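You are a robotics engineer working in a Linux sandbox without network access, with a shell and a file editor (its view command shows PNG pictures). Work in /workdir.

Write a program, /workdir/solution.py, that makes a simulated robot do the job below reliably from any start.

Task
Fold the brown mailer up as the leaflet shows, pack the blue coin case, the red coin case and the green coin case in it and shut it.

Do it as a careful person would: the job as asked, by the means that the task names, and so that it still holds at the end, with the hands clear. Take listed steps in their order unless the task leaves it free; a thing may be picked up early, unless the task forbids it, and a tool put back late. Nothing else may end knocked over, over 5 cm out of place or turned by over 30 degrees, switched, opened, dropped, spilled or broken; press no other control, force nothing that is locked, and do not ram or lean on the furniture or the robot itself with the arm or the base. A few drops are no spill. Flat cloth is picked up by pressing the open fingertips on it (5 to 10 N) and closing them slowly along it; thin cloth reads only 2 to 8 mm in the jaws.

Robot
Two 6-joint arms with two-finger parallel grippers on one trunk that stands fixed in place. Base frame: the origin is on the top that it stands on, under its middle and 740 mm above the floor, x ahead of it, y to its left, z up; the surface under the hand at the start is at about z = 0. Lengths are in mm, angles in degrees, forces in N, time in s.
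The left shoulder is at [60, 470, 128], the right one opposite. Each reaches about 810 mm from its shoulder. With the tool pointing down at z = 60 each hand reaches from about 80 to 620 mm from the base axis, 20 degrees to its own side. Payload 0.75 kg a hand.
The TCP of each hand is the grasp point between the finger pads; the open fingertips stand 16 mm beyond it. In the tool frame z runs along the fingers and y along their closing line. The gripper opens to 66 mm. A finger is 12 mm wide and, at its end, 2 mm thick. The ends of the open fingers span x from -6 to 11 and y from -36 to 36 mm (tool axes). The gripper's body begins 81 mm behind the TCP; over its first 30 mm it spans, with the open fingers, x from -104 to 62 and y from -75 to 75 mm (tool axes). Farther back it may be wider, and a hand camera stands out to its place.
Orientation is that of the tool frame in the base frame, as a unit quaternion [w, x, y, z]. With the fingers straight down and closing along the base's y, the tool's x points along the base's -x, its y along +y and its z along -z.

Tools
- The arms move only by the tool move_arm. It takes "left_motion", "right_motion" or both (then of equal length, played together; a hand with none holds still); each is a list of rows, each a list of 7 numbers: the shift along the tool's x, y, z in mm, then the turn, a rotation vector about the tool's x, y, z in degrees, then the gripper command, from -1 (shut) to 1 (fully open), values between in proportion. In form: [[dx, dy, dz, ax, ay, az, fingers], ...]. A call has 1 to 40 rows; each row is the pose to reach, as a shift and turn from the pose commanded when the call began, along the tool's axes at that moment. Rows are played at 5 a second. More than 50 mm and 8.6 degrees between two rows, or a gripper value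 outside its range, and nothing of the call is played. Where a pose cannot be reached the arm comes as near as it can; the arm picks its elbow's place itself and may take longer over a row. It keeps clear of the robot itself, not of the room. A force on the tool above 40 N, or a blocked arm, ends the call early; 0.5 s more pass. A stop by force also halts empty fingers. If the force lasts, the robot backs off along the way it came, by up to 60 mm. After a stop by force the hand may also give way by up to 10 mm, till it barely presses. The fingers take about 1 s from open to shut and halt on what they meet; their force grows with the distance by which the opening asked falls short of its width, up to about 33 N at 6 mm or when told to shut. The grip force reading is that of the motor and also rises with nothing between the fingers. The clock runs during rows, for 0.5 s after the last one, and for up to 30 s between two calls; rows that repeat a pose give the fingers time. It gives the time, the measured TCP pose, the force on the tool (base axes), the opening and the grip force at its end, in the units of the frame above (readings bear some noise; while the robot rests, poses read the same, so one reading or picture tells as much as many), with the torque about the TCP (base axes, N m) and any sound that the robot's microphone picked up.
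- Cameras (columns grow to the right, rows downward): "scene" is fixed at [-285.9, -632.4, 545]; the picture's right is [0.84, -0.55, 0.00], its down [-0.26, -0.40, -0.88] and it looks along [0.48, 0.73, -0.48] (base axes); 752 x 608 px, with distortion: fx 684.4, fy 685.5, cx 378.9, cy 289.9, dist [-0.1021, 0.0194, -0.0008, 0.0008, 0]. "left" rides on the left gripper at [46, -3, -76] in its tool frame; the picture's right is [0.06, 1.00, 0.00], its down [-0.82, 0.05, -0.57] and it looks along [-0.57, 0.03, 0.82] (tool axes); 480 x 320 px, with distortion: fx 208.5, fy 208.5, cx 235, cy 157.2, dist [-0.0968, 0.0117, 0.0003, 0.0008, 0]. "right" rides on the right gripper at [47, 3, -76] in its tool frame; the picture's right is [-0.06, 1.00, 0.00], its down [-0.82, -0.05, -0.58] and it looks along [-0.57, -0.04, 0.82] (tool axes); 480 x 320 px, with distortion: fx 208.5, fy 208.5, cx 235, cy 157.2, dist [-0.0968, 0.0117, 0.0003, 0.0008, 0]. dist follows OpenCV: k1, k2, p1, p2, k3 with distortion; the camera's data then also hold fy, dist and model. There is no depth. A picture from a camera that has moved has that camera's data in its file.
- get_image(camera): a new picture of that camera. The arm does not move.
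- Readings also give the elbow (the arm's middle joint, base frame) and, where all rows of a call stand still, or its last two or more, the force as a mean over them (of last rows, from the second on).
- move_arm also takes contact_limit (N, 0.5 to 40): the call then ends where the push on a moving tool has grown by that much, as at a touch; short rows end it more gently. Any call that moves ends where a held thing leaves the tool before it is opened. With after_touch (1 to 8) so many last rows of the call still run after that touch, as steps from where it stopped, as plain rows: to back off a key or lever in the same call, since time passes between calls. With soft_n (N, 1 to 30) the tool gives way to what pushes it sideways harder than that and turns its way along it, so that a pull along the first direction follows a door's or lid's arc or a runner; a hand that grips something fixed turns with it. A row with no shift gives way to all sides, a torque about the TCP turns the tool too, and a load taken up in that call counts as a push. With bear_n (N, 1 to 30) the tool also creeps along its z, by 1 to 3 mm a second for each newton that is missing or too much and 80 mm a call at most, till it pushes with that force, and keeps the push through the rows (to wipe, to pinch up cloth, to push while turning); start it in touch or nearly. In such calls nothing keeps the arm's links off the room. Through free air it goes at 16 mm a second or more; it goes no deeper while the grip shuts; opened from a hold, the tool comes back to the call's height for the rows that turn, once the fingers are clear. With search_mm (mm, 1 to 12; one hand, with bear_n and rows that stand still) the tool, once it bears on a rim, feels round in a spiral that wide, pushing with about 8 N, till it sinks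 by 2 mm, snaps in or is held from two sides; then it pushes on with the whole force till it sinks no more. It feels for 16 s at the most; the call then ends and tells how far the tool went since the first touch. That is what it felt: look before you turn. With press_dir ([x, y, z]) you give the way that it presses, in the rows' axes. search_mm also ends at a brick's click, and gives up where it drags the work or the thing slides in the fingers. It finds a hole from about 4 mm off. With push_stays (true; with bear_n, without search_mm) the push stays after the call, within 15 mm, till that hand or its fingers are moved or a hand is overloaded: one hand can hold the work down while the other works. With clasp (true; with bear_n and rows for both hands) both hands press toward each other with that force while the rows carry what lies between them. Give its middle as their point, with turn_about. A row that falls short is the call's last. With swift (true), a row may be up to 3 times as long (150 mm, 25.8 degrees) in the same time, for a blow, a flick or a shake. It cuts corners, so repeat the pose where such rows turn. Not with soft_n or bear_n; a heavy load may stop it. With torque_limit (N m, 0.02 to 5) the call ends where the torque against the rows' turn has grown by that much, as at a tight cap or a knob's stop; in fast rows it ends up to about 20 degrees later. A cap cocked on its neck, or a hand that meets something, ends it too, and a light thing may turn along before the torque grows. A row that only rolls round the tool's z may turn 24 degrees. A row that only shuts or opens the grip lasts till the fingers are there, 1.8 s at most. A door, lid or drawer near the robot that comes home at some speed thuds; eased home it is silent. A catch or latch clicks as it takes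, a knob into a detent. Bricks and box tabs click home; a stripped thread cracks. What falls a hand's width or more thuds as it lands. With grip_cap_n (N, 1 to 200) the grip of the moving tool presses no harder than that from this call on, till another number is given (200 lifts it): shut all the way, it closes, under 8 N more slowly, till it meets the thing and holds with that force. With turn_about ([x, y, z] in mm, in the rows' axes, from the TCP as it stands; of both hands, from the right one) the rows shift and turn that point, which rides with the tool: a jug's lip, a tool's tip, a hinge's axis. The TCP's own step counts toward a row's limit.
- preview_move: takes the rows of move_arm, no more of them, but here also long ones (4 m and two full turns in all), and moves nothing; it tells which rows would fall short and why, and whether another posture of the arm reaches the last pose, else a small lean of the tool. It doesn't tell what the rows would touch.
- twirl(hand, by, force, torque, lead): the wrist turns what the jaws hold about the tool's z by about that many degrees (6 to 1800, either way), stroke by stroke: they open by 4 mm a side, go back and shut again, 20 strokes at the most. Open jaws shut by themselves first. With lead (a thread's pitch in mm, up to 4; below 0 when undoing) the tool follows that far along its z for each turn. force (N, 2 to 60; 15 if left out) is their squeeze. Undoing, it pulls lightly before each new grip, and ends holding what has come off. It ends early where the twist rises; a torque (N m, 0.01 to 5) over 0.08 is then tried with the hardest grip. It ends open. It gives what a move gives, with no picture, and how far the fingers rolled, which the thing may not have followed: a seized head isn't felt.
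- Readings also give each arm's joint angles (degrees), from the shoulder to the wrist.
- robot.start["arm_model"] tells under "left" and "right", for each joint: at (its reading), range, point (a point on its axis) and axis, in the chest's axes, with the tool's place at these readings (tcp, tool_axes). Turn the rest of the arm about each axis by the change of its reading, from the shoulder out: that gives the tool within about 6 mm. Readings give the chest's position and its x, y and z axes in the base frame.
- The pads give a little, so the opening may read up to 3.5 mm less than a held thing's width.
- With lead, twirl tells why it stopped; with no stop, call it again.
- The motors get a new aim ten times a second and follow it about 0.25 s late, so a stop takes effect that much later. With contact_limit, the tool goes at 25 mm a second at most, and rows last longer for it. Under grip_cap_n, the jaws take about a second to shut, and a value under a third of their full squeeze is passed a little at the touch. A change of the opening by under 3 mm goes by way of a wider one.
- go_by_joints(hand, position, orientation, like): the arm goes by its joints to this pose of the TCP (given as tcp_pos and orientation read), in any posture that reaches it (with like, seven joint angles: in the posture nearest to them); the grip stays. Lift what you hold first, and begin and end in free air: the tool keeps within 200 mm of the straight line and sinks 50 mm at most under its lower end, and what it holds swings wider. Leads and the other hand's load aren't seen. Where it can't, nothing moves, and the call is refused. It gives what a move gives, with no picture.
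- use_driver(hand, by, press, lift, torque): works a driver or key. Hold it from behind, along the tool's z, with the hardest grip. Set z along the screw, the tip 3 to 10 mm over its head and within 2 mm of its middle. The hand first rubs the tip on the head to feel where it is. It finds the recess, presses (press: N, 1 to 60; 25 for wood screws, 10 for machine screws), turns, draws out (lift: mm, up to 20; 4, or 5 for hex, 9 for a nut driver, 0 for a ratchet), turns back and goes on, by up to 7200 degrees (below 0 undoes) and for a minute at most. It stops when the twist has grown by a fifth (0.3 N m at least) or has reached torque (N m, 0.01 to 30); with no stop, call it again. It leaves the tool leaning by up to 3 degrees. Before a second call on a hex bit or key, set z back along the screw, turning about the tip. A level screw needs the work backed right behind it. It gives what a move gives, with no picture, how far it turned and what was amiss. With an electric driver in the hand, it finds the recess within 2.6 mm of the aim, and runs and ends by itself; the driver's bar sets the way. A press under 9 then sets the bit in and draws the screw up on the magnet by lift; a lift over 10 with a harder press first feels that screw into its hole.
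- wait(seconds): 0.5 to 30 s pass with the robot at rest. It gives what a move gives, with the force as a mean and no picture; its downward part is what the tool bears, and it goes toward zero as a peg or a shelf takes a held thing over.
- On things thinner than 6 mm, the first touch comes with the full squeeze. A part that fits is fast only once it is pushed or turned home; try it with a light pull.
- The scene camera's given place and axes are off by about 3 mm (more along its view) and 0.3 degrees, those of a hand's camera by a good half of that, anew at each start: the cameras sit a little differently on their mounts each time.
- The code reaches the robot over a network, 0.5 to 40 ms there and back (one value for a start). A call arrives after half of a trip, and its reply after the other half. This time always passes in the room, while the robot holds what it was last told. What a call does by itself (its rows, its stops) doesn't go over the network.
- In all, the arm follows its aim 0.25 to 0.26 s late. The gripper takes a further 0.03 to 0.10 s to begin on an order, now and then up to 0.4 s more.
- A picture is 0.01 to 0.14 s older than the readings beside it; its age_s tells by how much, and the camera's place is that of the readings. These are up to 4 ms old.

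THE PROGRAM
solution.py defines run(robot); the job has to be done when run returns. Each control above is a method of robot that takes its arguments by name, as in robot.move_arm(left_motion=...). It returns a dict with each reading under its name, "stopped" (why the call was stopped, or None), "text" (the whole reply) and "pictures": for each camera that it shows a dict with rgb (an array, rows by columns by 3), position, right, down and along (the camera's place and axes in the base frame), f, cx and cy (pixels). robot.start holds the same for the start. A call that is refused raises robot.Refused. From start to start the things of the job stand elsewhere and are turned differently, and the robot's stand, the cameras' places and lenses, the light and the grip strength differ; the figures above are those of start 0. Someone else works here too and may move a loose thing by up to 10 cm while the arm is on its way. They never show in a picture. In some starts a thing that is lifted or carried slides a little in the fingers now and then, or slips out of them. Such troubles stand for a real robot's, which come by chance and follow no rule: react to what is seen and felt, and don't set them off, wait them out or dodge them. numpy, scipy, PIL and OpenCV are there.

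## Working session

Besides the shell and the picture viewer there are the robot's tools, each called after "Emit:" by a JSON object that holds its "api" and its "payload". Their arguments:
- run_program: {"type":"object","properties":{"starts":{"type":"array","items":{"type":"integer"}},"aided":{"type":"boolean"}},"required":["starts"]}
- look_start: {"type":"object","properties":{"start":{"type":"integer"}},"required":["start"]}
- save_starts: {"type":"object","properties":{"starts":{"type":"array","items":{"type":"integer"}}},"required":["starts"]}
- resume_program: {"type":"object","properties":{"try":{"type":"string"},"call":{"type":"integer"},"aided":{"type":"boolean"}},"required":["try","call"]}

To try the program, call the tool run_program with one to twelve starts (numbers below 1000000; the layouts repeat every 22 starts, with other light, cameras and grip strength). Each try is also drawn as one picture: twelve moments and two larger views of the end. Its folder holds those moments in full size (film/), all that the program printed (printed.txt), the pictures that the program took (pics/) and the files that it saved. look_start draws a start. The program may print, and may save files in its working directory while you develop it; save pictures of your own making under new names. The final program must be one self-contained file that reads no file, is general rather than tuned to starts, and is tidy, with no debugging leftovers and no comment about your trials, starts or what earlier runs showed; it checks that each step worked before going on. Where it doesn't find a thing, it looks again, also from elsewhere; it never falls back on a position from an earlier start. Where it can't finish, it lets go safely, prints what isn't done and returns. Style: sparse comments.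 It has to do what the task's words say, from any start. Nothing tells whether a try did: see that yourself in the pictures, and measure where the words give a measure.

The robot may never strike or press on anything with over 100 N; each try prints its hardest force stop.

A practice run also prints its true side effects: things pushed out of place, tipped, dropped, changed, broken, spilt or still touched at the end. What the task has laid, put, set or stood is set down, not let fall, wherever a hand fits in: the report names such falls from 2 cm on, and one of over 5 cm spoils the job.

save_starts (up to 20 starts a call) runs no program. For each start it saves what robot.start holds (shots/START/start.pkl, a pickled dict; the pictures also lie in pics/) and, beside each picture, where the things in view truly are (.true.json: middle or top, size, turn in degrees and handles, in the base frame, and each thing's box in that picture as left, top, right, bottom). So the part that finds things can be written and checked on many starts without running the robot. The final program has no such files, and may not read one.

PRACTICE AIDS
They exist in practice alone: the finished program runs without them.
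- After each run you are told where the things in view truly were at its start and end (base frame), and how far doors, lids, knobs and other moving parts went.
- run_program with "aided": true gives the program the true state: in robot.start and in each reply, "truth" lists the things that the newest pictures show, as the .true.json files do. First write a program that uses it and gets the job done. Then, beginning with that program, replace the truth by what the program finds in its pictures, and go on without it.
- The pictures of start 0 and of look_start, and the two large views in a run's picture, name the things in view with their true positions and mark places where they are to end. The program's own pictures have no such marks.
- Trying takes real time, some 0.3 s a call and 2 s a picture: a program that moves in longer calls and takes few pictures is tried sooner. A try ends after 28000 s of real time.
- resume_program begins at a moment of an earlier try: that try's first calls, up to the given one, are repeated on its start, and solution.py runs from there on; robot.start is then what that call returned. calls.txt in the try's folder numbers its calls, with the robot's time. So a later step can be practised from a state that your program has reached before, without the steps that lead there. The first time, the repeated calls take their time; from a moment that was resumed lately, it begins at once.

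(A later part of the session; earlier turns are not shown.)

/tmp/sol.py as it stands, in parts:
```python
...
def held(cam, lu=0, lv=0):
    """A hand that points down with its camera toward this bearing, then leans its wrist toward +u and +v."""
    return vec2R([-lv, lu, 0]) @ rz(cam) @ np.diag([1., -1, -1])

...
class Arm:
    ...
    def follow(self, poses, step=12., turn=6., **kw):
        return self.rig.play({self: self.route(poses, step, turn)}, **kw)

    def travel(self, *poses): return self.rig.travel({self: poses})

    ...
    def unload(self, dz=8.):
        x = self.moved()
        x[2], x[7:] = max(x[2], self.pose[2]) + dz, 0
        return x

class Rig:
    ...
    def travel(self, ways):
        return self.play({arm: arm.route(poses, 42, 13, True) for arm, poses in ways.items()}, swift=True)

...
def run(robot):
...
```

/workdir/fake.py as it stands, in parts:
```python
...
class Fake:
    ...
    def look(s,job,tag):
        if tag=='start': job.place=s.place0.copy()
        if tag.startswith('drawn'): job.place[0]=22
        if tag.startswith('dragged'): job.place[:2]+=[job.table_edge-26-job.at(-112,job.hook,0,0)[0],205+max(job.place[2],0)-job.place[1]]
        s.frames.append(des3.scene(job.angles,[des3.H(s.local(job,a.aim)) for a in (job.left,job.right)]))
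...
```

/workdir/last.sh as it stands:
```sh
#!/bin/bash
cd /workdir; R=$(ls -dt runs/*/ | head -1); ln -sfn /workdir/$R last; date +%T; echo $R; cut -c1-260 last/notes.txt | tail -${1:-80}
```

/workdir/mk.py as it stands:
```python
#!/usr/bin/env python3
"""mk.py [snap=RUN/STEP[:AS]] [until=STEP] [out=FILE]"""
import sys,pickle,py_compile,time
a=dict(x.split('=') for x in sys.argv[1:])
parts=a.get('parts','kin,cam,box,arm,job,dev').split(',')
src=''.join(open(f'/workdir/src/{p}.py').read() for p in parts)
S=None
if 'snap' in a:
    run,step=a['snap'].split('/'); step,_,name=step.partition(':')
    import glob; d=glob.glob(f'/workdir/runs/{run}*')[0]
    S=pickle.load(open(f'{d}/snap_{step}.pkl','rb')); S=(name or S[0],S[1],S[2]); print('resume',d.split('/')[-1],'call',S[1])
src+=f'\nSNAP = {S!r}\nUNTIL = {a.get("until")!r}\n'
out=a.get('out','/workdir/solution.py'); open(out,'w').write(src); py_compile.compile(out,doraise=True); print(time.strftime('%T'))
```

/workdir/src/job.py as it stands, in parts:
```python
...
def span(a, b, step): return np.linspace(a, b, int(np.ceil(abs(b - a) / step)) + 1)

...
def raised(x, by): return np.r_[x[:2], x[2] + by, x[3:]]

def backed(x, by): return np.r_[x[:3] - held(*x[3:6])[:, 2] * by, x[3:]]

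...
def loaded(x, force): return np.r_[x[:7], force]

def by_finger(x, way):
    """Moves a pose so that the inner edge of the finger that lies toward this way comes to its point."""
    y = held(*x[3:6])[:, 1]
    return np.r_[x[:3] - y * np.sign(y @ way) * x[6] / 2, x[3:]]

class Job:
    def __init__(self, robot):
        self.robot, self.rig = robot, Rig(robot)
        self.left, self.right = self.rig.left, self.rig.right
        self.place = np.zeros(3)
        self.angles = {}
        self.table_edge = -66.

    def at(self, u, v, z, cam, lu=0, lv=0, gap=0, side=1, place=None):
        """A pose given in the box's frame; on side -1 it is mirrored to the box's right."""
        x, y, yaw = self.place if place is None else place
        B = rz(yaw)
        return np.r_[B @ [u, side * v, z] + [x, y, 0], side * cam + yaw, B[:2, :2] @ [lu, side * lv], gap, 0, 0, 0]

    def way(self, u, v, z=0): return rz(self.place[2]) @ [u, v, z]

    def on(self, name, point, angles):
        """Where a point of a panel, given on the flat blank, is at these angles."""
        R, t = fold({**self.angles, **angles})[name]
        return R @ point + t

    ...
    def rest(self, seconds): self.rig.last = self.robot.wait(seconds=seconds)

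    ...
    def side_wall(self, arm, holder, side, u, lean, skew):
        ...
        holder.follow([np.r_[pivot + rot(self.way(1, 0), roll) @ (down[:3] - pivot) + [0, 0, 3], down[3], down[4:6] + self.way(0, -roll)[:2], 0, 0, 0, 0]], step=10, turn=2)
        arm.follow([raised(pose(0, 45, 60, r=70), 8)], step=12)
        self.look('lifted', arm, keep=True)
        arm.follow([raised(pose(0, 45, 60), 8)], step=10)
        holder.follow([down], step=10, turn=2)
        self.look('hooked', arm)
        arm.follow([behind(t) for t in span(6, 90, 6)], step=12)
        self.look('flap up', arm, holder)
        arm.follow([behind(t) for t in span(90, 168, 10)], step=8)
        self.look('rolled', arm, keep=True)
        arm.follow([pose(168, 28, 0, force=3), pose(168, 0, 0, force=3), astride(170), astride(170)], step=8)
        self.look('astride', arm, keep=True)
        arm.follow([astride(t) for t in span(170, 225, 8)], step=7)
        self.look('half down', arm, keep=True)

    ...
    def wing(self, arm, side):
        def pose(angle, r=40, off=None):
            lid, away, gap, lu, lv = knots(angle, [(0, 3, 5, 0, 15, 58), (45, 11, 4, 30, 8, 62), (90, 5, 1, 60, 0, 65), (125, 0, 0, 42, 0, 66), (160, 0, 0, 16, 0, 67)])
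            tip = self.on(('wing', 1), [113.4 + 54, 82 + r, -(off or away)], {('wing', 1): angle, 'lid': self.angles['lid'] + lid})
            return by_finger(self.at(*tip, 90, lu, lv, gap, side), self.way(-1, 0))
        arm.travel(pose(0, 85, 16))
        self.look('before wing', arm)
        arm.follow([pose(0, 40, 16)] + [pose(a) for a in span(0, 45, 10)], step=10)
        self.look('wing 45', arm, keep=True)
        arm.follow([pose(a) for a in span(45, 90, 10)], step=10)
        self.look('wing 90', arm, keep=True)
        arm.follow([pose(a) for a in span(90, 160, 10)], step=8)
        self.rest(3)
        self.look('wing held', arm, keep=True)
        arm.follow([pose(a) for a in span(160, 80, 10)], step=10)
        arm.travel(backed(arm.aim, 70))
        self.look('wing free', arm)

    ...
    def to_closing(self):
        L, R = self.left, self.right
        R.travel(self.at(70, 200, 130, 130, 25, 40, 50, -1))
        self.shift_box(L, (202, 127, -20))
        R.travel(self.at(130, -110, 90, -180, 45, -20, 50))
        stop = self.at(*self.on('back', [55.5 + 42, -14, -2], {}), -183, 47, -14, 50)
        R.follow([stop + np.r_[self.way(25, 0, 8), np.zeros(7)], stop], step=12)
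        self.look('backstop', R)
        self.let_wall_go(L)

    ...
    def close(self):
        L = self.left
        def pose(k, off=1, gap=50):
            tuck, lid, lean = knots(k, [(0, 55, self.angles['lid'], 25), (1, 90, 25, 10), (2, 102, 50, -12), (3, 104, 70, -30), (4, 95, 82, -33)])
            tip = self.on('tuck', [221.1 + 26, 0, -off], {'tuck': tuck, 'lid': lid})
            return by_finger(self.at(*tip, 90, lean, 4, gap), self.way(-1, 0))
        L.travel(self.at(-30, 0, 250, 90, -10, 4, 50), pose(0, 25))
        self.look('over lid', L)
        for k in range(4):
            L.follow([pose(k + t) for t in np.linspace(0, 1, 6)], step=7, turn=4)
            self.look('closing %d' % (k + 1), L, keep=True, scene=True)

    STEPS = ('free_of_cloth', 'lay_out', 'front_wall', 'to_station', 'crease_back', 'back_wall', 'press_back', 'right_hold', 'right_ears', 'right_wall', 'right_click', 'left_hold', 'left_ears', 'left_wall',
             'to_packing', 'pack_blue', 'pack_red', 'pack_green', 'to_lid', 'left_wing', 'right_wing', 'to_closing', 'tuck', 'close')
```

```bash
cd /workdir && ./last.sh 170
```

```text
02:50:40
runs/048_start7/
       blue [215.0, -195.0, 12.0] box [-249.  -219.2   12. ] 118.0 0 R [ 215.4 -196.     6.5  -62.3   -7.    13.5]
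[281] over box t=319.6 [145.0, 129.0, 2.0] -29.0 0 back=84.4 front=86.5 Lback ear=89.5 Linner=100.0 Louter=89.6 Ltop=79.2 lid=8.8 Rinner=99.6 Rtop=79.6 tuck=1.2
       r tip [-1.8 26.8 77.2] miss [-1.8 -0.2  1.2] F [-15.   -8.   -3.2] gap 45.1 shift [ 6.  -3.5 -7.1]
       blue [118.0, 138.0, 78.0] box [-4.7 27.1 78. ] -120.0 3 R [119.6 140.4  77.2  61.   -7.1 -13.4]
       red [137.0, -232.0, 12.0] box [-319.1 -168.9   12. ] 110.0 0 R [119.6 140.4  77.2  61.   -7.1 -13.4]
       green [60.0, -268.0, 12.0] box [-387.9 -119.    12. ] 121.0 0 R [119.6 140.4  77.2  61.   -7.1 -13.4]
[284] down t=322.1 [145.0, 129.0, 2.0] -29.0 0 back=84.4 front=86.5 Lback ear=89.5 Linner=100.0 Louter=89.6 Ltop=79.2 lid=8.8 Rback ear=89.4 Rfront ear=89.5 Rinner=99.6 Rtop=79.6
       r tip [ 2.4 29.1 10.7] miss [0.4 2.1 4.7] F [ 7.8  3.9 13.7] gap 45.1 shift [ 6.  -3.5 -7.1]
       blue [119.0, 143.0, 12.0] box [ 0.1 28.7 12. ] -119.0 2 R [119.7 145.2  10.7  61.2  -7.3 -13.7]
       red [137.0, -232.0, 12.0] box [-319.1 -168.9   12. ] 110.0 0 R [119.7 145.2  10.7  61.2  -7.3 -13.7]
       green [60.0, -268.0, 12.0] box [-387.9 -119.    12. ] 121.0 0 R [119.7 145.2  10.7  61.2  -7.3 -13.7]
[286] let go t=324.3 [145.0, 129.0, 2.0] -29.0 0 back=84.4 front=86.5 Lback ear=89.5 Linner=100.0 Louter=89.6 Ltop=79.2 lid=8.8 Rback ear=89.4 Rfront ear=89.5 Rinner=99.6 Rtop=79.6
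       r tip [ 2.  28.8  9.8] miss [0.  1.8 3.8] F [-7.8 -3.2 -0.8] gap 54.0 shift [ 6.  -3.5 -7.1]
       blue [119.0, 142.0, 11.0] box [-0.8 28.2 11. ] -120.0 0 R [119.8 144.8   9.8  61.2  -7.3 -13.6]
       red [137.0, -232.0, 12.0] box [-319.1 -168.9   12. ] 110.0 0 R [119.8 144.8   9.8  61.2  -7.3 -13.6]
       green [60.0, -268.0, 12.0] box [-387.9 -119.    12. ] 121.0 0 R [119.8 144.8   9.8  61.2  -7.3 -13.6]
[288] packed t=326.4 [145.0, 129.0, 2.0] -29.0 0 back=84.4 front=86.5 lid=8.8 Rback ear=89.4 Rfront ear=89.5 Rinner=99.6 Router=89.6 Rtop=79.6 tuck=1.2
       r tip [ -15.5 -111.3   98.4] miss [-0.5 -1.3 -1.6] F [14.   4.   1.1] gap 65.2 shift [ 6.  -3.5 -7.1]
       blue [119.0, 142.0, 11.0] box [-0.8 28.2 11. ] -120.0 0 R [233.9  61.5  98.4  49.1  -7.1 -13. ]
       red [137.0, -232.0, 12.0] box [-319.1 -168.9   12. ] 110.0 0 R [233.9  61.5  98.4  49.1  -7.1 -13. ]
       green [60.0, -268.0, 12.0] box [-387.9 -119.    12. ] 121.0 0 R [233.9  61.5  98.4  49.1  -7.1 -13. ]
== pack_red 288 326.4
[290] over red t=330.5 [145.0, 129.0, 2.0] -29.0 0 back=84.4 Lback ear=89.5 Linner=100.0 Louter=89.6 Ltop=79.2 lid=8.8 tuck=1.2
       r tip [-319.1 -169.9   75.9] miss [ 0.1 -1.  -1.1] F [ 6.8  1.8 -0.3] gap 65.2 shift [ 6.  -3.5 -7.1]
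       red [137.0, -232.0, 12.0] box [-319.1 -168.9   12. ] 110.0 0 R [ 137.9 -232.4   75.9  -70.2   -5.3   14.3]
[292] at red t=332.1 [145.0, 129.0, 2.0] -29.0 0 back=84.4 Lback ear=89.5 Linner=100.0 Louter=89.6 Ltop=79.2 lid=8.8 tuck=1.2
       r tip [-319.5 -169.2    6.1] miss [-0.3 -0.3 -0.9] F [1.1 0.5 3. ] gap 65.2 shift [ 6.  -3.5 -7.1]
       red [137.0, -232.0, 12.0] box [-319.1 -168.9   12. ] 110.0 0 R [ 137.1 -232.5    6.1  -70.    -5.1   14.1]
[294] holding red t=334.2 [145.0, 129.0, 2.0] -29.0 0 back=84.4 Lback ear=89.5 Linner=100.0 Louter=89.6 Ltop=79.2 lid=8.8 tuck=1.2
       r tip [-319.6 -169.8    5.4] miss [-0.5 -0.9 -1.6] F [ 3.2  1.8 12.4] gap 43.0 shift [ 6.  -3.5 -7.1]
       red [138.0, -232.0, 12.0] box [-318.6 -169.8   12. ] 110.0 0 R [ 137.5 -232.9    5.4  -69.9   -5.4   14.2]
[296] over box t=341.1 [145.0, 129.0, 2.0] -29.0 0 back=84.4 front=86.5 Ltop=79.2 lid=8.8 Rback ear=89.4 Rfront ear=89.5 Rinner=99.6 Router=89.6 Rtop=79.6 tuck=1.2
       r tip [ -0.9 -26.   75.8] miss [-0.9  1.  -0.2] F [-13.5  -5.   -2.2] gap 42.9 shift [ 6.  -3.5 -7.1]
       blue [119.0, 142.0, 11.0] box [-0.8 28.2 11. ] -120.0 0 R [166.4 115.6  75.8  61.3  -7.2 -13.1]
       red [164.0, 113.0, 78.0] box [ -4.3 -25.2  78. ] -119.0 4 R [166.4 115.6  75.8  61.3  -7.2 -13.1]
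       green [60.0, -268.0, 12.0] box [-387.9 -119.    12. ] 121.0 0 R [166.4 115.6  75.8  61.3  -7.2 -13.1]
[299] down t=343.6 [145.0, 129.0, 2.0] -29.0 0 back=84.4 front=86.5 Lfront ear=89.5 Linner=100.0 Louter=89.6 lid=8.8 Rback ear=89.4 Rfront ear=89.5 Rinner=99.6 Router=89.6 Rtop=79.6
       r tip [  1.7 -24.9  10.6] miss [-0.3  2.1  4.6] F [1.5 0.2 7.4] gap 42.9 shift [ 6.  -3.5 -7.1]
       blue [119.0, 142.0, 11.0] box [-0.8 28.2 11. ] -120.0 0 R [166.6 118.4  10.6  61.   -7.5 -13.8]
       red [165.0, 115.0, 13.0] box [ -2.1 -25.2  13. ] -119.0 4 R [166.6 118.4  10.6  61.   -7.5 -13.8]
       green [60.0, -268.0, 12.0] box [-387.9 -119.    12. ] 121.0 0 R [166.6 118.4  10.6  61.   -7.5 -13.8]
[301] let go t=346.0 [145.0, 129.0, 2.0] -29.0 0 back=84.4 front=86.5 Lfront ear=89.5 Linner=100.0 Louter=89.6 lid=8.8 Rback ear=89.4 Rfront ear=89.5 Rinner=99.6 Router=89.6 Rtop=79.6
       r tip [  1.6 -25.   10.5] miss [-0.4  2.   4.5] F [-3.7 -1.9 -0.5] gap 54.3 shift [ 6.  -3.5 -7.1]
       blue [116.0, 144.0, 11.0] box [-0.5 31.8 11. ] -120.0 0 R [166.6 118.3  10.5  61.   -7.4 -13.7]
       red [165.0, 116.0, 11.0] box [ -1.2 -24.7  11. ] -119.0 0 R [166.6 118.3  10.5  61.   -7.4 -13.7]
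       green [60.0, -268.0, 12.0] box [-387.9 -119.    12. ] 121.0 0 R [166.6 118.3  10.5  61.   -7.4 -13.7]
[303] packed t=347.7 [145.0, 129.0, 2.0] -29.0 0 back=84.4 front=86.5 lid=8.8 Rback ear=89.4 Rfront ear=89.5 Rinner=99.6 Router=89.6 Rtop=79.6 tuck=1.2
       r tip [ -16.6 -109.5  100. ] miss [-1.6  0.5  0. ] F [13.8  3.4  0.6] gap 63.8 shift [ 6.  -3.5 -7.1]
       blue [116.0, 144.0, 11.0] box [-0.5 31.8 11. ] -120.0 0 R [231.7  61.4 100.   48.8  -7.4 -12.9]
       red [165.0, 116.0, 11.0] box [ -1.2 -24.7  11. ] -119.0 0 R [231.7  61.4 100.   48.8  -7.4 -12.9]
       green [60.0, -268.0, 12.0] box [-387.9 -119.    12. ] 121.0 0 R [231.7  61.4 100.   48.8  -7.4 -12.9]
== pack_green 303 347.7
[305] over green t=352.0 [145.0, 129.0, 2.0] -29.0 0 back=84.4 Lback ear=89.5 Linner=100.0 Louter=89.6 Ltop=79.2 lid=8.8 tuck=1.2
       r tip [-385.  -120.9   79.9] miss [ 2.9 -1.9  2.9] F [ 6.3  4.4 -0.2] gap 63.8 shift [ 6.  -3.5 -7.1]
       green [60.0, -268.0, 12.0] box [-387.9 -119.    12. ] 121.0 0 R [  63.1 -266.4   79.9  -59.    -7.7   12.7]
[307] at green t=353.6 [145.0, 129.0, 2.0] -29.0 0 back=84.4 Lback ear=89.5 Linner=100.0 Louter=89.6 Ltop=79.2 lid=8.8 tuck=1.2
       r tip [-388.5 -118.6    8.3] miss [-0.5  0.4  1.3] F [1.5 1.4 3.9] gap 63.8 shift [ 6.  -3.5 -7.1]
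       green [60.0, -268.0, 12.0] box [-387.9 -119.    12. ] 121.0 0 R [  59.4 -268.3    8.3  -59.2   -7.7   13. ]
[309] holding green t=355.7 [145.0, 129.0, 2.0] -29.0 0 back=84.4 Lback ear=89.5 Linner=100.0 Louter=89.6 Ltop=79.2 lid=8.8 tuck=1.2
       r tip [-388.3 -118.7    7. ] miss [-0.4  0.3 -0. ] F [ 0.1 -1.2  6.9] gap 43.0 shift [ 6.  -3.5 -7.1]
       green [62.0, -267.0, 12.0] box [-386.1 -120.3   12. ] 121.0 0 R [  59.5 -268.2    7.   -58.9   -8.    12.8]
[311] over box t=363.6 [145.0, 129.0, 2.0] -29.0 0 back=84.4 front=86.5 Linner=100.0 Louter=89.6 Ltop=79.2 lid=8.8 Rfront ear=89.5 Rinner=99.6 Router=89.6 Rtop=79.6 tuck=1.2
       r tip [-3.2 -0.5 77.3] miss [-3.2 -0.5  1.3] F [-13.9  -6.8  -3.2] gap 43.0 shift [ 6.  -3.5 -7.1]
       blue [116.0, 144.0, 11.0] box [-0.5 31.8 11. ] -120.0 0 R [142.9 125.9  77.3  61.   -7.1 -13.1]
       red [165.0, 116.0, 11.0] box [ -1.2 -24.7  11. ] -119.0 0 R [142.9 125.9  77.3  61.   -7.1 -13.1]
       green [142.0, 124.0, 78.0] box [-5.3 -0.7 78. ] -120.0 4 R [142.9 125.9  77.3  61.   -7.1 -13.1]
[314] down t=365.9 [145.0, 129.0, 2.0] -29.0 0 back=84.4 front=86.5 Lback ear=89.5 Lfront ear=89.5 Linner=100.0 Louter=89.6 Ltop=79.2 lid=8.8 Rfront ear=89.5 Rinner=99.6 Rtop=79.6
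       r tip [ 1.2  1.  27.5] miss [-0.8  1.   5.5] F [1.2 1.  6.4] gap 43.0 shift [ 6.  -3.5 -7.1]
       blue [116.0, 144.0, 11.0] box [-0.5 31.8 11. ] -120.0 0 R [143.7 130.6  27.5  61.   -7.3 -13.6]
       red [165.0, 116.0, 11.0] box [ -1.2 -24.7  11. ] -119.0 0 R [143.7 130.6  27.5  61.   -7.3 -13.6]
       green [143.0, 128.0, 29.0] box [-1.4  0.4 29. ] -120.0 3 R [143.7 130.6  27.5  61.   -7.3 -13.6]
[316] let go t=367.8 [145.0, 129.0, 2.0] -29.0 0 back=84.4 front=86.5 Lback ear=89.5 Lfront ear=89.5 Linner=100.0 Louter=89.6 Ltop=79.2 lid=8.8 Rfront ear=89.5 Rinner=99.6 Rtop=79.6
       r tip [ 1.7  0.9 27.4] miss [-0.3  0.9  5.4] F [-3.6 -2.1 -1.3] gap 53.8 shift [ 6.  -3.5 -7.1]
       blue [116.0, 144.0, 11.0] box [-0.5 31.8 11. ] -120.0 0 R [144.  130.9  27.4  61.   -7.4 -13.7]
       red [165.0, 116.0, 11.0] box [ -1.2 -24.7  11. ] -119.0 0 R [144.  130.9  27.4  61.   -7.4 -13.7]
       green [143.0, 128.0, 27.0] box [-1.4  0.4 27. ] -120.0 0 R [144.  130.9  27.4  61.   -7.4 -13.7]
[318] packed t=369.8 [145.0, 129.0, 2.0] -29.0 0 back=84.4 front=86.5 lid=8.8 Rback ear=89.4 Rfront ear=89.5 Rinner=99.6 Router=89.6 Rtop=79.6 tuck=1.2
       r tip [ -14.  -112.    98.5] miss [ 1.  -2.  -1.5] F [13.6  2.4  0.8] gap 65.2 shift [ 6.  -3.5 -7.1]
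       blue [116.0, 144.0, 11.0] box [-0.5 31.8 11. ] -120.0 0 R [235.1  62.4  98.5  48.9  -7.3 -13.2]
       red [165.0, 116.0, 11.0] box [ -1.2 -24.7  11. ] -119.0 0 R [235.1  62.4  98.5  48.9  -7.3 -13.2]
       green [143.0, 128.0, 27.0] box [-1.4  0.4 27. ] -120.0 0 R [235.1  62.4  98.5  48.9  -7.3 -13.2]
== to_lid 318 369.8
[323] side pinched t=375.0 [144.0, 131.0, 2.0] -29.0 0 back=84.4 front=86.5 Linner=100.0 lid=8.8 Rback ear=89.5 Rfront ear=89.5 Rinner=101.0 Router=89.8 Rtop=79.4
       r tip [ -9.9 -90.1  29.3] miss [ 3.1 -0.2 -0. ] F [1.4 1.7 4.3] gap 8.3 shift [ 6.  -3.5 -7.1]
[326] shifted t=379.2 [225.0, 148.0, 3.0] -88.0 2 back=84.4 front=86.5 Lfront ear=89.5 Linner=100.0 lid=8.8 Rback ear=89.9 Rfront ear=89.9 Rinner=101.8 Router=90.4 Rtop=78.5
       r tip [-15.6 -90.9  27.5] miss [-0.9 -0.1 -1.8] F [-0.8 -3.1  6.3] gap 8.2 shift [ 6.  -3.5 -7.1]
== left_wing 326 379.2
[329] before wing t=383.1 [225.0, 148.0, 3.0] -88.0 1 back=84.4 front=86.5 Lback ear=89.5 Ltop=79.2 lid=8.8 Rfront ear=89.8 Rinner=101.8 Router=90.3 Rtop=78.5
       l tip [ 70.2 168.  114.4] miss [-2.5  1.  -0.3] F [1.3 0.1 3.8] gap 0.0 shift [ 0.   0.  -3.1]
       r tip [-12.8 -89.2  27.3] miss [-0.7 -0.1 -2. ] F [ 0.2 -1.8  7.2] gap 8.2 shift [ 6.  -3.5 -7.1]
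[331] wing 45 t=385.4 [223.0, 148.0, 3.0] -88.0 1 front=86.5 Lback ear=89.5 Linner=100.0 Lwing=33.7 Louter=89.6 Ltop=79.2 Rfront ear=89.9 Rinner=101.8 Router=90.4 Rtop=78.5
       l tip [ 40.6 113.3 104.3] miss [1.5 0.1 0.5] F [ 8.3  3.4 -1.6] gap 30.2 shift [ 0.   0.  -3.1]
       r tip [-13.2 -89.   27.2] miss [-1.2  0.2 -2.1] F [-0.6 -3.6  7.5] gap 8.2 shift [ 6.  -3.5 -7.1]
[333] wing 90 t=386.7 [223.0, 148.0, 2.0] -88.0 1 front=86.4 Lback ear=89.5 Linner=100.0 Lwing=92.4 Ltop=79.2 lid=13.3 Rfront ear=89.9 Rinner=101.9 Router=90.4 Rtop=78.5
       l tip [ 41.9  84.3 105.6] miss [-1.9 -0.2 -1.3] F [ 6.9  1.6 -2.6] gap 59.6 shift [ 0.   0.  -3.1]
       r tip [-13.2 -89.3  26.9] miss [-1.1 -0.1 -2.4] F [-0.9 -4.   7.2] gap 8.2 shift [ 6.  -3.5 -7.1]
[336] wing held t=392.0 [225.0, 148.0, 2.0] -89.0 0 front=86.4 Lback ear=89.5 Lwing=161.0 lid=6.2 Rback ear=90.0 Rfront ear=90.0 Rinner=101.9 Router=90.4 Rtop=78.4 tuck=1.2
       l tip [ 51.3  45.6 112. ] miss [ 0.3  0.7 -0.2] F [-4.8  3.5  1.2] gap 15.7 shift [ 0.   0.  -3.1]
       r tip [-12.6 -89.6  26.5] miss [-0.5 -0.5 -2.8] F [-1.1 -3.6  8.1] gap 8.2 shift [ 6.  -3.5 -7.1]
[339] wing free t=395.0 [225.0, 148.0, 2.0] -89.0 0 back=85.0 front=86.4 Lback ear=89.5 Lwing=90.8 Ltop=79.2 lid=6.5 Rfront ear=90.0 Rinner=101.9 Router=90.4 Rtop=78.4
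       l tip [ 41.3 153.2 134.4] miss [-1.  -1.5 -1.2] F [ 0.3 -1.4 -6. ] gap 53.5 shift [ 0.   0.  -3.1]
       r tip [-12.6 -89.5  26.5] miss [-0.5 -0.4 -2.8] F [-1.4 -4.3  9.1] gap 8.2 shift [ 6.  -3.5 -7.1]
== right_wing 339 395.0
[345] side pinched t=402.8 [224.0, 151.0, 2.0] -89.0 0 Lback ear=89.5 Lfront ear=89.5 Linner=101.1 Lwing=90.8 Louter=89.7 Ltop=79.3 Rback ear=89.5 Rfront ear=89.5 Rinner=101.6 Router=89.7 Rtop=78.8
       l tip [-6.8 89.  38. ] miss [ 1.2 -0.9  0.1] F [-0.2 -4.5 -1.2] gap 8.7 shift [ 0.   0.  -3.1]
       r tip [-13.2 -87.   26.4] miss [-1.1  2.2 -2.9] F [0.4 1.4 4.7] gap 8.2 shift [ 6.  -3.5 -7.1]
[350] before wing t=409.7 [225.0, 154.0, 2.0] -88.0 0 back=85.0 front=86.4 Lback ear=89.6 Lfront ear=89.6 Linner=101.0 Lwing=90.7 Louter=90.1 Ltop=79.3 lid=6.5 Rtop=77.2
       l tip [-7.2 89.  38. ] miss [1.4 2.2 0.1] F [-0.9 -1.2  2.2] gap 8.7 shift [ 0.   0.  -3.1]
       r tip [  75.1 -168.3  115.8] miss [ 1.3 -1.3  1.5] F [-6.8 -5.4  1.3] gap 0.1 shift [ 6.  -3.5 -7.1]
[352] wing 45 t=412.0 [223.0, 155.0, 2.0] -90.0 0 front=86.4 Lback ear=90.0 Lfront ear=90.0 Linner=101.1 Lwing=90.7 Louter=90.4 Ltop=79.3 Rback ear=89.5 Rwing=32.6 Router=89.9 Rtop=77.2
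       l tip [-6.8 86.3 38. ] miss [1.4 2.4 0.1] F [-0.8  0.7  3.6] gap 8.8 shift [ 0.   0.  -3.1]
       r tip [  48.5 -115.4  105.7] miss [ 8.6 -2.3  0.8] F [ 9.5  2.2 -1.6] gap 29.8 shift [ 6.  -3.5 -7.1]
[354] wing 90 t=413.4 [221.0, 155.0, 2.0] -91.0 0 Lback ear=89.8 Lfront ear=89.8 Linner=101.1 Lwing=90.7 Louter=90.3 Ltop=79.3 lid=15.5 Rback ear=89.5 Rinner=99.6 Rwing=94.1 Rtop=79.6
       l tip [-6.6 86.9 37.9] miss [1.6 3.  0. ] F [-1.   0.2  5.4] gap 8.9 shift [ 0.   0.  -3.1]
       r tip [ 47.2 -87.8 106.3] miss [ 2.5 -3.3 -2. ] F [-3.8 -9.7  0.9] gap 60.3 shift [ 6.  -3.5 -7.1]
[357] wing held t=418.6 [224.0, 156.0, 2.0] -89.0 0 front=86.4 Lback ear=89.9 Lfront ear=89.9 Linner=101.3 Lwing=90.7 Louter=90.4 Ltop=79.1 lid=8.7 Rback ear=89.5 Rwing=164.3 tuck=1.1
       l tip [-6.3 87.4 37.9] miss [1.9 3.5 0. ] F [-1.8 -0.4  5.4] gap 8.4 shift [ 0.   0.  -3.1]
       r tip [ 55.5 -45.7 112.9] miss [ 3.5 -0.7  0.1] F [-3.  -7.2  1.1] gap 16.1 shift [ 6.  -3.5 -7.1]
[360] wing free t=422.1 [224.0, 156.0, 2.0] -89.0 0 back=86.8 front=86.4 Lback ear=89.8 Lfront ear=89.8 Linner=101.3 Lwing=90.7 Louter=90.3 Ltop=79.0 lid=6.1 Rwing=83.5 Rtop=79.6
       l tip [-6.2 87.3 37.9] miss [2.  3.4 0. ] F [-1.4 -1.   4. ] gap 8.4 shift [ 0.   0.  -3.1]
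       r tip [  43.1 -153.9  135.5] miss [ 0.   0.9 -1.5] F [ 4.6  6.9 -3.1] gap 52.9 shift [ 6.  -3.5 -7.1]
== to_closing 360 422.1
[364] shifted t=427.1 [199.0, 127.0, 2.0] -109.0 0 back=86.8 front=86.4 Lback ear=89.6 Lfront ear=89.6 Linner=101.5 Lwing=90.6 Louter=90.1 Ltop=78.9 lid=6.1 Rback ear=89.5 Rwing=83.5
       l tip [-10.   84.3  38. ] miss [-1.3  2.5  0.1] F [ 0.6 -0.8 14.2] gap 8.3 shift [ 0.   0.  -3.1]
       r tip [ 148.8 -126.4  131.6] miss [1.1 0.5 1.6] F [-4.2 -6.9 -0.8] gap 50.2 shift [ 6.  -3.5 -7.1]
[367] backstop t=432.2 [198.0, 127.0, 2.0] -110.0 0 back=87.0 front=86.4 Lback ear=89.8 Lfront ear=89.8 Linner=101.5 Lwing=90.6 Louter=90.3 Ltop=78.9 lid=6.5 Rback ear=89.5 Rwing=83.5
       l tip [-5.9 85.1 38. ] miss [-1.5  2.2  0.1] F [ 0.4  0.8 12.4] gap 8.3 shift [ 0.   0.  -3.1]
       r tip [ 71.5 -15.4  43.1] miss [10.1 -1.4 -0.1] F [ 9.7 16.6 -2.7] gap 50.2 shift [ 6.  -3.5 -7.1]
== tuck 369 434.6
[371] over tuck t=437.6 [191.0, 130.0, 2.0] -113.0 0 back=87.0 Lback ear=89.5 Linner=101.3 Lwing=90.6 lid=6.7 Rback ear=89.5 Rinner=99.6 Rwing=83.5 Router=89.6 Rtop=79.6 tuck=1.1
       l tip [ 45.7  -0.4 242.5] miss [-1.7 -0.4  0.9] F [-6.2  5.7 -6. ] gap 39.8 shift [ 0.   0.  -3.1]
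       r tip [ 61.9 -15.7  44.7] miss [ 0.6 -1.7  1.5] F [ 4.8 12.5 -2.2] gap 50.2 shift [ 6.  -3.5 -7.1]
[373] tuck pinched t=440.1 [191.0, 130.0, 2.0] -113.0 0 back=87.0 Lback ear=89.5 Linner=101.3 Lwing=90.6 lid=7.3 Rback ear=89.5 Rinner=99.6 Rwing=83.5 Router=89.6 Rtop=79.5
       l tip [ 49.5  -0.8 188.9] miss [-0.8 -0.8  2.2] F [ 6.2 -6.5  3.7] gap 1.8 shift [ 0.   0.  -3.1]
       r tip [ 71.1 -11.1  45.3] miss [ 0.4 -1.8  2.1] F [ 2.4 11.5 -1.9] gap 50.2 shift [ 6.  -3.5 -7.1]
[375] tuck 50 t=442.4 [192.0, 131.0, 2.0] -112.0 0 back=87.0 Lback ear=89.5 Linner=101.3 Lwing=90.6 lid=6.6 Rback ear=89.5 Rinner=99.6 Rwing=83.5 Router=89.6 Rtop=79.5 tuck=48.3
       l tip [ 35.3  -2.3 182.2] miss [-0.2 -2.3  3.5] F [-0.7 -1.6  5. ] gap 1.9 shift [ 0.   0.  -3.1]
       r tip [ 73.1 -11.   45.8] miss [ 2.4 -1.6  2.6] F [ 4.3  9.5 -1.5] gap 50.2 shift [ 6.  -3.5 -7.1]
[378] tuck held t=447.1 [192.0, 130.0, 4.0] -111.0 1 back=87.0 front=86.4 Lback ear=89.5 Linner=101.3 Lwing=90.6 lid=2.1 Rback ear=89.5 Rinner=99.6 Rwing=83.5 Router=89.6 Rtop=79.5 tuck=100.3
       l tip [ 36.9  -1.8 163.1] miss [-1.9 -1.8 -0.5] F [-3.1  1.   2.4] gap 1.9 shift [ 0.   0.  -3.1]
       r tip [ 74.1 -10.8  47. ] miss [ 3.4 -1.5  3.8] F [ 4.   6.9 -2.2] gap 50.2 shift [ 6.  -3.5 -7.1]
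[381] tuck free t=451.3 [191.0, 132.0, 2.0] -111.0 0 back=87.0 Lback ear=89.5 Linner=101.3 Lwing=90.6 lid=6.4 Rback ear=89.5 Rinner=99.6 Rwing=83.5 Router=89.6 Rtop=79.5 tuck=54.8
       l tip [-16.8  -0.7 205.8] miss [ 1.5 -0.7  2.6] F [ 2.  -2.3 -3.7] gap 40.0 shift [ 0.   0.  -3.1]
       r tip [ 72.2 -10.9  48.2] miss [ 1.5 -1.6  5. ] F [ 2.5  6.4 -1.3] gap 50.2 shift [ 6.  -3.5 -7.1]
== close 381 451.3
[383] over lid t=453.6 [191.0, 132.0, 2.0] -111.0 0 back=87.0 front=86.4 Lback ear=89.5 Linner=101.3 Lwing=90.6 lid=6.4 Rback ear=89.5 Rinner=99.6 Rwing=83.5 Router=89.6 Rtop=79.5 tuck=54.8
       l tip [ 67.2   1.  191.5] miss [ 0.7  1.4 -1. ] F [-9.8  5.7 -5.2] gap 49.7 shift [ 0.   0.  -3.1]
       r tip [ 72.2 -15.1  48.7] miss [ 1.2 -1.5  5.5] F [ 2.3  6.5 -1.4] gap 50.2 shift [ 6.  -3.5 -7.1]
[386] closing 1 t=456.3 [191.0, 133.0, 2.0] -111.0 0 back=87.1 front=86.4 Lback ear=89.5 Linner=101.3 Lwing=90.6 Louter=89.6 Ltop=77.9 lid=23.5 Rback ear=89.5 Rinner=99.6 Rwing=83.5 Router=89.6 Rtop=79.5 tuck=78.6
       l tip [ 17.2   0.1 150.6] miss [-0.6  0.3  3.1] F [ 7.5 -5.4  4.4] gap 50.1 shift [ 0.   0.  -3.1]
       r tip [ 72.1 -15.3  49.4] miss [ 1.  -1.7  6.2] F [ 1.8  5.3 -0.6] gap 50.2 shift [ 6.  -3.5 -7.1]
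       blue [202.0, 163.0, 11.0] box [-0.8 32.9 11. ] 158.0 0 R [ 252.8   91.9   49.4 -201.8   39.7  -29.1]
       red [181.0, 111.0, 11.0] box [ -1.8 -23.2  11. ] 159.0 0 R [ 252.8   91.9   49.4 -201.8   39.7  -29.1]
       green [190.0, 134.0, 27.0] box [-1.7  1.5 27. ] 158.0 0 R [ 252.8   91.9   49.4 -201.8   39.7  -29.1]
[389] closing 2 t=458.2 [191.0, 133.0, 2.0] -111.0 0 back=87.5 front=86.4 Linner=101.3 Louter=89.6 Ltop=77.9 lid=32.6 Rback ear=89.5 Rinner=96.7 Rwing=82.6 Router=89.6 Rtop=83.7 tuck=103.8
       l tip [ -6.4   0.2 125.2] miss [4.9 0.1 8.2] F [ 6.7 -6.9  8.3] gap 50.2 shift [ 0.   0.  -3.1]
       r tip [ 71.6 -15.3  49.8] miss [ 0.6 -1.6  6.6] F [ 2.3  5.4 -1.8] gap 50.2 shift [ 6.  -3.5 -7.1]
       blue [202.0, 163.0, 11.0] box [-0.8 32.9 11. ] 158.0 0 R [ 252.4   92.1   49.8 -201.8   39.7  -29.1]
       red [180.0, 111.0, 11.0] box [ -2.7 -23.5  11. ] 159.0 0 R [ 252.4   92.1   49.8 -201.8   39.7  -29.1]
       green [189.0, 134.0, 27.0] box [-2.6  1.2 27. ] 158.0 0 R [ 252.4   92.1   49.8 -201.8   39.7  -29.1]
[392] closing 3 t=460.4 [188.0, 134.0, 2.0] -111.0 0 back=91.3 front=86.4 Louter=89.6 lid=42.2 Rback ear=89.5 Rwing=87.3 Router=89.6 Rtop=95.0 tuck=59.7
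       l tip [-21.   -1.4  98.7] miss [ 4.5 -1.8 10.1] F [ 1.2  1.6 10.5] gap 53.0 shift [ 0.   0.  -3.1]
       r tip [ 71.2 -15.1  50.5] miss [ 0.2 -1.5  7.3] F [ 1.1  4.5 -0.9] gap 50.2 shift [ 6.  -3.5 -7.1]
       blue [199.0, 164.0, 11.0] box [-4.  32.7 11. ] 159.0 0 R [ 252.1   92.4   50.5 -201.7   39.7  -29. ]
       red [178.0, 112.0, 11.0] box [ -5.  -23.3  11. ] 160.0 0 R [ 252.1   92.4   50.5 -201.7   39.7  -29. ]
[395] closing 4 t=462.2 [189.0, 133.0, 7.0] -110.0 5 back=91.3 front=86.4 Louter=89.6 lid=57.8 Rback ear=89.5 Rwing=88.1 Router=89.5 Rtop=93.8 tuck=51.7
       l tip [-24.9  -2.7  86.4] miss [ 6.5 -3.1 18.5] F [-4.4  5.3 25.8] gap 56.1 shift [ 0.   0.  -3.1]
       r tip [ 71.1 -15.   50.9] miss [ 0.  -1.4  7.7] F [ 1.9  5.3 -1.6] gap 50.2 shift [ 6.  -3.5 -7.1]
       red [179.0, 111.0, 16.0] box [ -3.7 -23.9  16. ] 160.0 5 R [ 252.    92.5   50.9 -201.7   39.7  -29.1]
== end 395 462.2
```

```bash
cd /workdir && ls last/pics | grep png | tr '\n' ' '; cat mont.py
```

```text
306_left.png 311_right.png 316_right.png 318_right.png 320_right.png 323_right.png 326_right.png 328_right.png 330_right.png 332_right.png 334_right.png 336_right.png 339_right.png 342_right.png 344_right.png 346_right.png 348_right.png 350_right.png 352_right.png 355_right.png 358_right.png 360_right.png 362_right.png 367_right.png 370_right.png 374_left.png 376_left.png 378_left.png 381_left.png 384_left.png 390_left.png 396_right.png 398_right.png 400_right.png 403_right.png 406_right.png 411_left.png 414_right.png 418_left.png 420_left.png 422_left.png 425_left.png 429_left.png 431_left.png 433_left.png 434_scene.png 436_left.png 437_scene.png 439_left.png 440_scene.png 442_left.png 443_scene.png import sys
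from PIL import Image, ImageDraw
# mont.py out cols scale rot files...
out,cols,sc,rot=sys.argv[1],int(sys.argv[2]),float(sys.argv[3]),int(sys.argv[4])
fs=sys.argv[5:]
ims=[]
for f in fs:
    im=Image.open(f).convert('RGB')
    if rot and 'scene' not in f: im=im.rotate(rot,expand=True)
    im=im.resize((int(im.width*sc),int(im.height*sc)),Image.LANCZOS)
    ImageDraw.Draw(im).text((3,3),f.split('/')[-1],fill=(0,255,255))
    ims.append(im)
w=max(i.width for i in ims);h=max(i.height for i in ims)
W=Image.new('RGB',(w*cols,h*((len(ims)+cols-1)//cols)))
for k,i in enumerate(ims): W.paste(i,((k%cols)*w,(k//cols)*h))
W.save(out)
```

View /workdir/runs/048_start7/film.png

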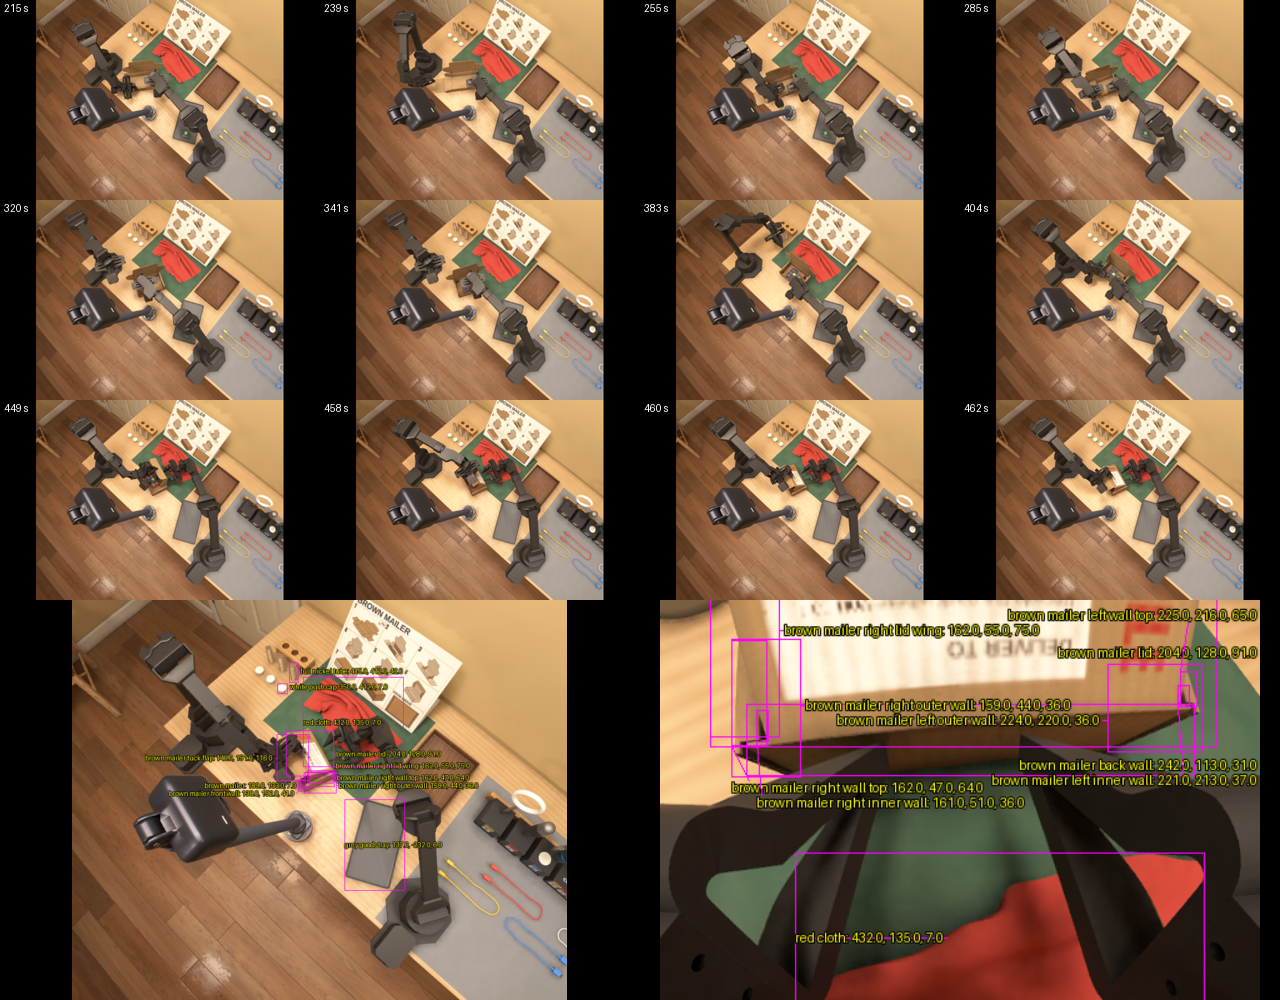

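```bash
cd /workdir/last/pics && python3 ../../../mont.py /workdir/v/a.png 5 0.66 0 374_left.png 376_left.png 378_left.png 381_left.png 384_left.png 396_right.png 398_right.png 400_right.png 403_right.png 406_right.png 418_left.png 420_left.png 425_left.png 429_left.png 431_left.png 433_left.png 436_left.png 439_left.png 442_left.png 414_right.png 316_right.png 318_right.png 323_right.png 330_right.png 362_right.png
```

```text
(no output)
```

View /workdir/v/a.png

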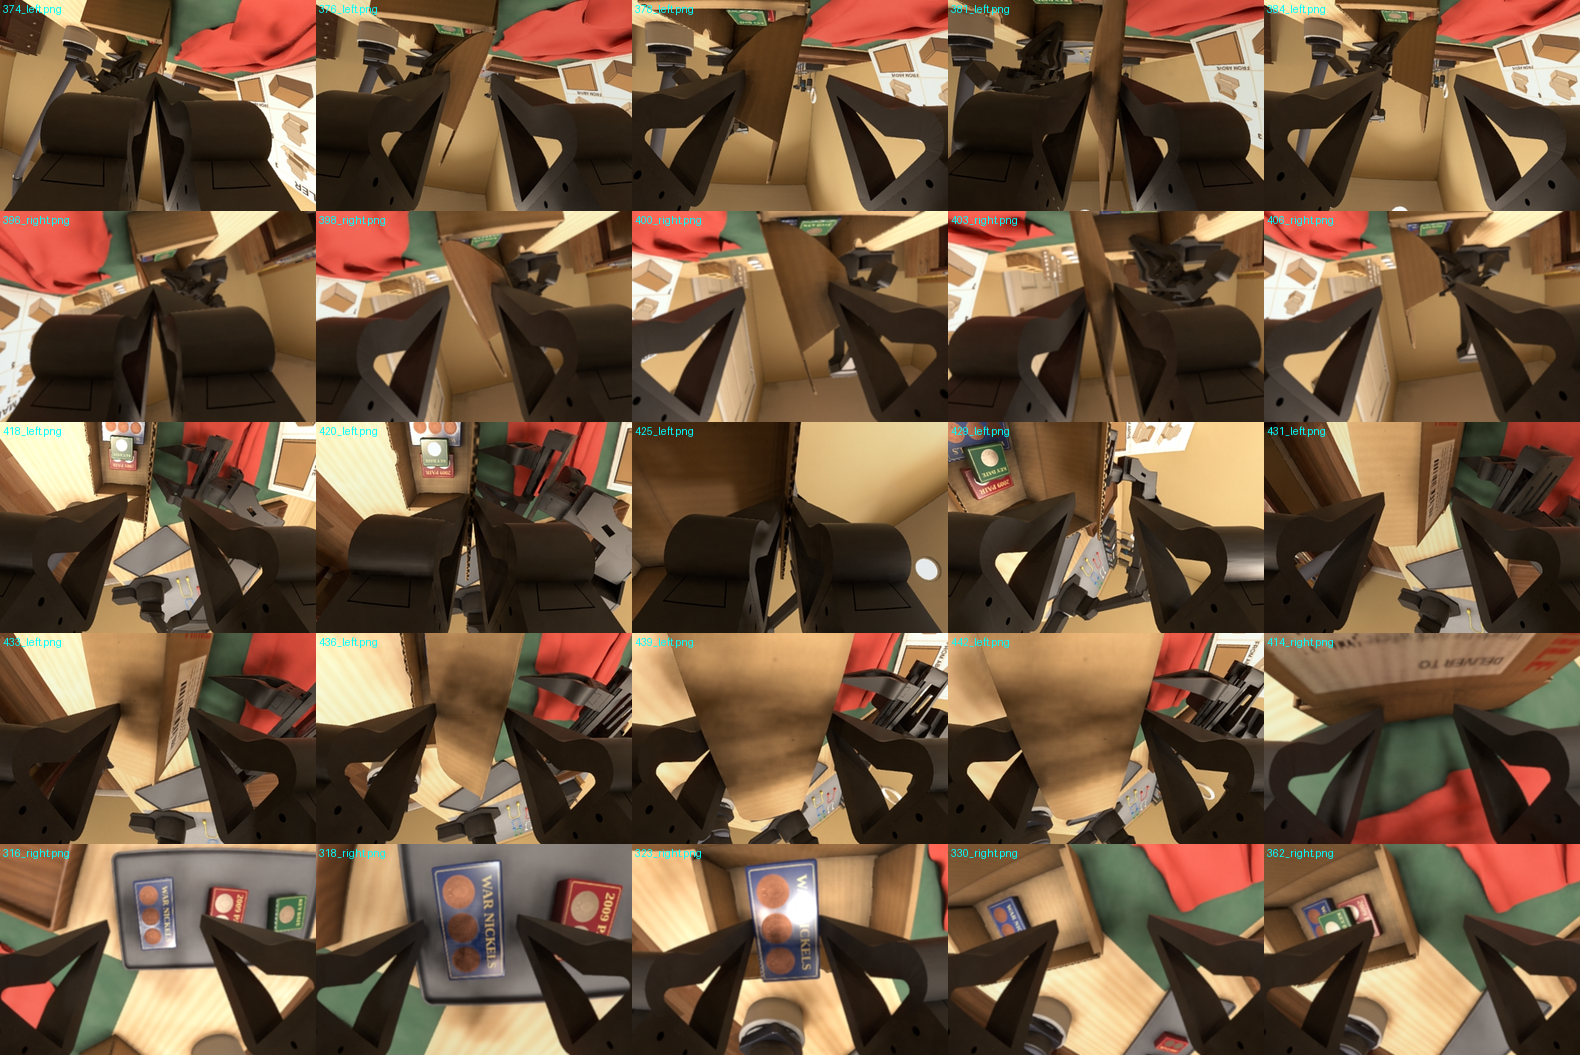

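```bash
cd /workdir && python3 - <<'E'
s=open('src/job.py').read()
s=s.replace("(160, 0, 0, 16, 0, 67)]","(160, 0, 0, 16, 0, 67), (168, 0, 0, 10, 0, 67)]")
s=s.replace("span(90, 160, 10)], step=8)\n        self.rest(3)\n        self.look('wing held'","span(90, 168, 10)], step=8)\n        self.rest(4)\n        self.look('wing held'")
s=s.replace("""        arm.follow([pose(a) for a in span(160, 80, 10)], step=10)
        arm.travel(backed(arm.aim, 70))
""","""        arm.follow([pose(a) for a in span(168, 130, 5)], step=4)
        self.look('wing 130', arm, keep=True)
        arm.follow([pose(a) for a in span(130, 105, 5)], step=4)
        self.look('wing 105', arm, keep=True)
        arm.follow([backed(arm.aim, 16)], step=4)
        self.look('wing off', arm, keep=True)
        arm.travel(backed(arm.aim, 60))
""")
s=s.replace("-14, -2], {}), -183, 47, -14, 50)","-14, -2], {}), -186, 47, -14, 50)")
s=s.replace("""        R.follow([stop + np.r_""","""        stop = squared(stop, self.way(1, 0))
        stop[:3] += self.way(9, 0)
        R.follow([stop + np.r_""")
s=s.replace("class Job:","""def squared(x, way):
    \"\"\"Rolls a pose until its closing line lies square to this way.\"\"\"
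    R = held(*x[3:6])
    return x + np.eye(len(x))[3] * np.degrees(np.arctan(-(R[:, 1] @ way) / (R[:, 0] @ way)))

class Job:""")
s=s.replace("""            self.look('closing %d' % (k + 1), L, keep=True, scene=True)
""","""            self.look('closing %d' % (k + 1), L, keep=True, scene=True)

    def press_lid(self):
        L, R = self.left, self.right
        def pose(total, lean, gap, force=0.):
            tip = self.on('lid', [113.4 + 67, 0, 0], {'lid': total - self.angles['back']})
            return loaded(by_finger(self.at(*tip, 90, lean, 4, gap), self.way(1, 0)), [0, 0, -force])
        L.follow([pose(166, -20, 52, 1)], step=4, turn=3)
        self.look('rolled', L, keep=True, scene=True)
        L.follow([pose(169, -16, 66, 2), pose(180, -12, 66, 6)], step=4, turn=3)
        self.look('pressed', L, keep=True, scene=True)
        self.rest(6)
        L.follow([raised(L.unload(), 10)], step=4)
        self.look('eased', L, keep=True, scene=True)
        L.travel(raised(L.aim, 70))
        R.travel(backed(R.aim, 50))
        self.rest(10)
        self.look('done', L, R, scene=True)
""")
s=s.replace("'tuck', 'close')","'tuck', 'close', 'press_lid')")
open('src/job.py','w').write(s)
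E
python3 - <<'E'
import subprocess
subprocess.run('python3 /workdir/mk.py out=/tmp/s.py',shell=True)
G={};exec(open('/tmp/s.py').read(),G)
import numpy as np
x=np.array([0,0,0,-186,47,-14,50,0,0,0.]); y=G['squared'](x,np.array([1.,0,0])); print(y,G['held'](*y[3:6])[:,1],G['held'](*x[3:6])[:,1])
E
cd /workdir; python3 fake.py snap=048/right_wing lim=9 | grep -v ==
```

```text
02:51:49
[   0.     0.     0.  -172.2   47.   -14.    50.     0.     0.     0. ] [0.  0.9 0.3] [0.2 1.  0.1]
  t=27 wing<right_wing swift n=4 R:wingR/f-1=9@0
  t=39 let_wall_go<to_closing swift n=4 L:front/f1=6@0
  t=60 close  n=7 L:tuck/g1=-13@6
  t=62 close  n=5 L:tuck/g1=-4@0
  t=65 press_lid  n=5 L:tuck/rail=8@4
  t=66 press_lid  n=5 L:tuck/rail=6@4
  t=74 press_lid  n=5 L:tuck/rail=2@4
  t=75 press_lid swift n=4 L:tuck/rail=0@0
  t=76 press_lid swift n=4 R:back/f1=8@0 R:lid/f1=8@0
```

```bash
cd /workdir && sed -i 's/\[55.5 + 42, -14, -2\]/[55.5 + 36, -14, -2]/' src/job.py && ./mk.py snap=048/right_wing
```

```text
resume 048_start7 call 339
02:51:59
```

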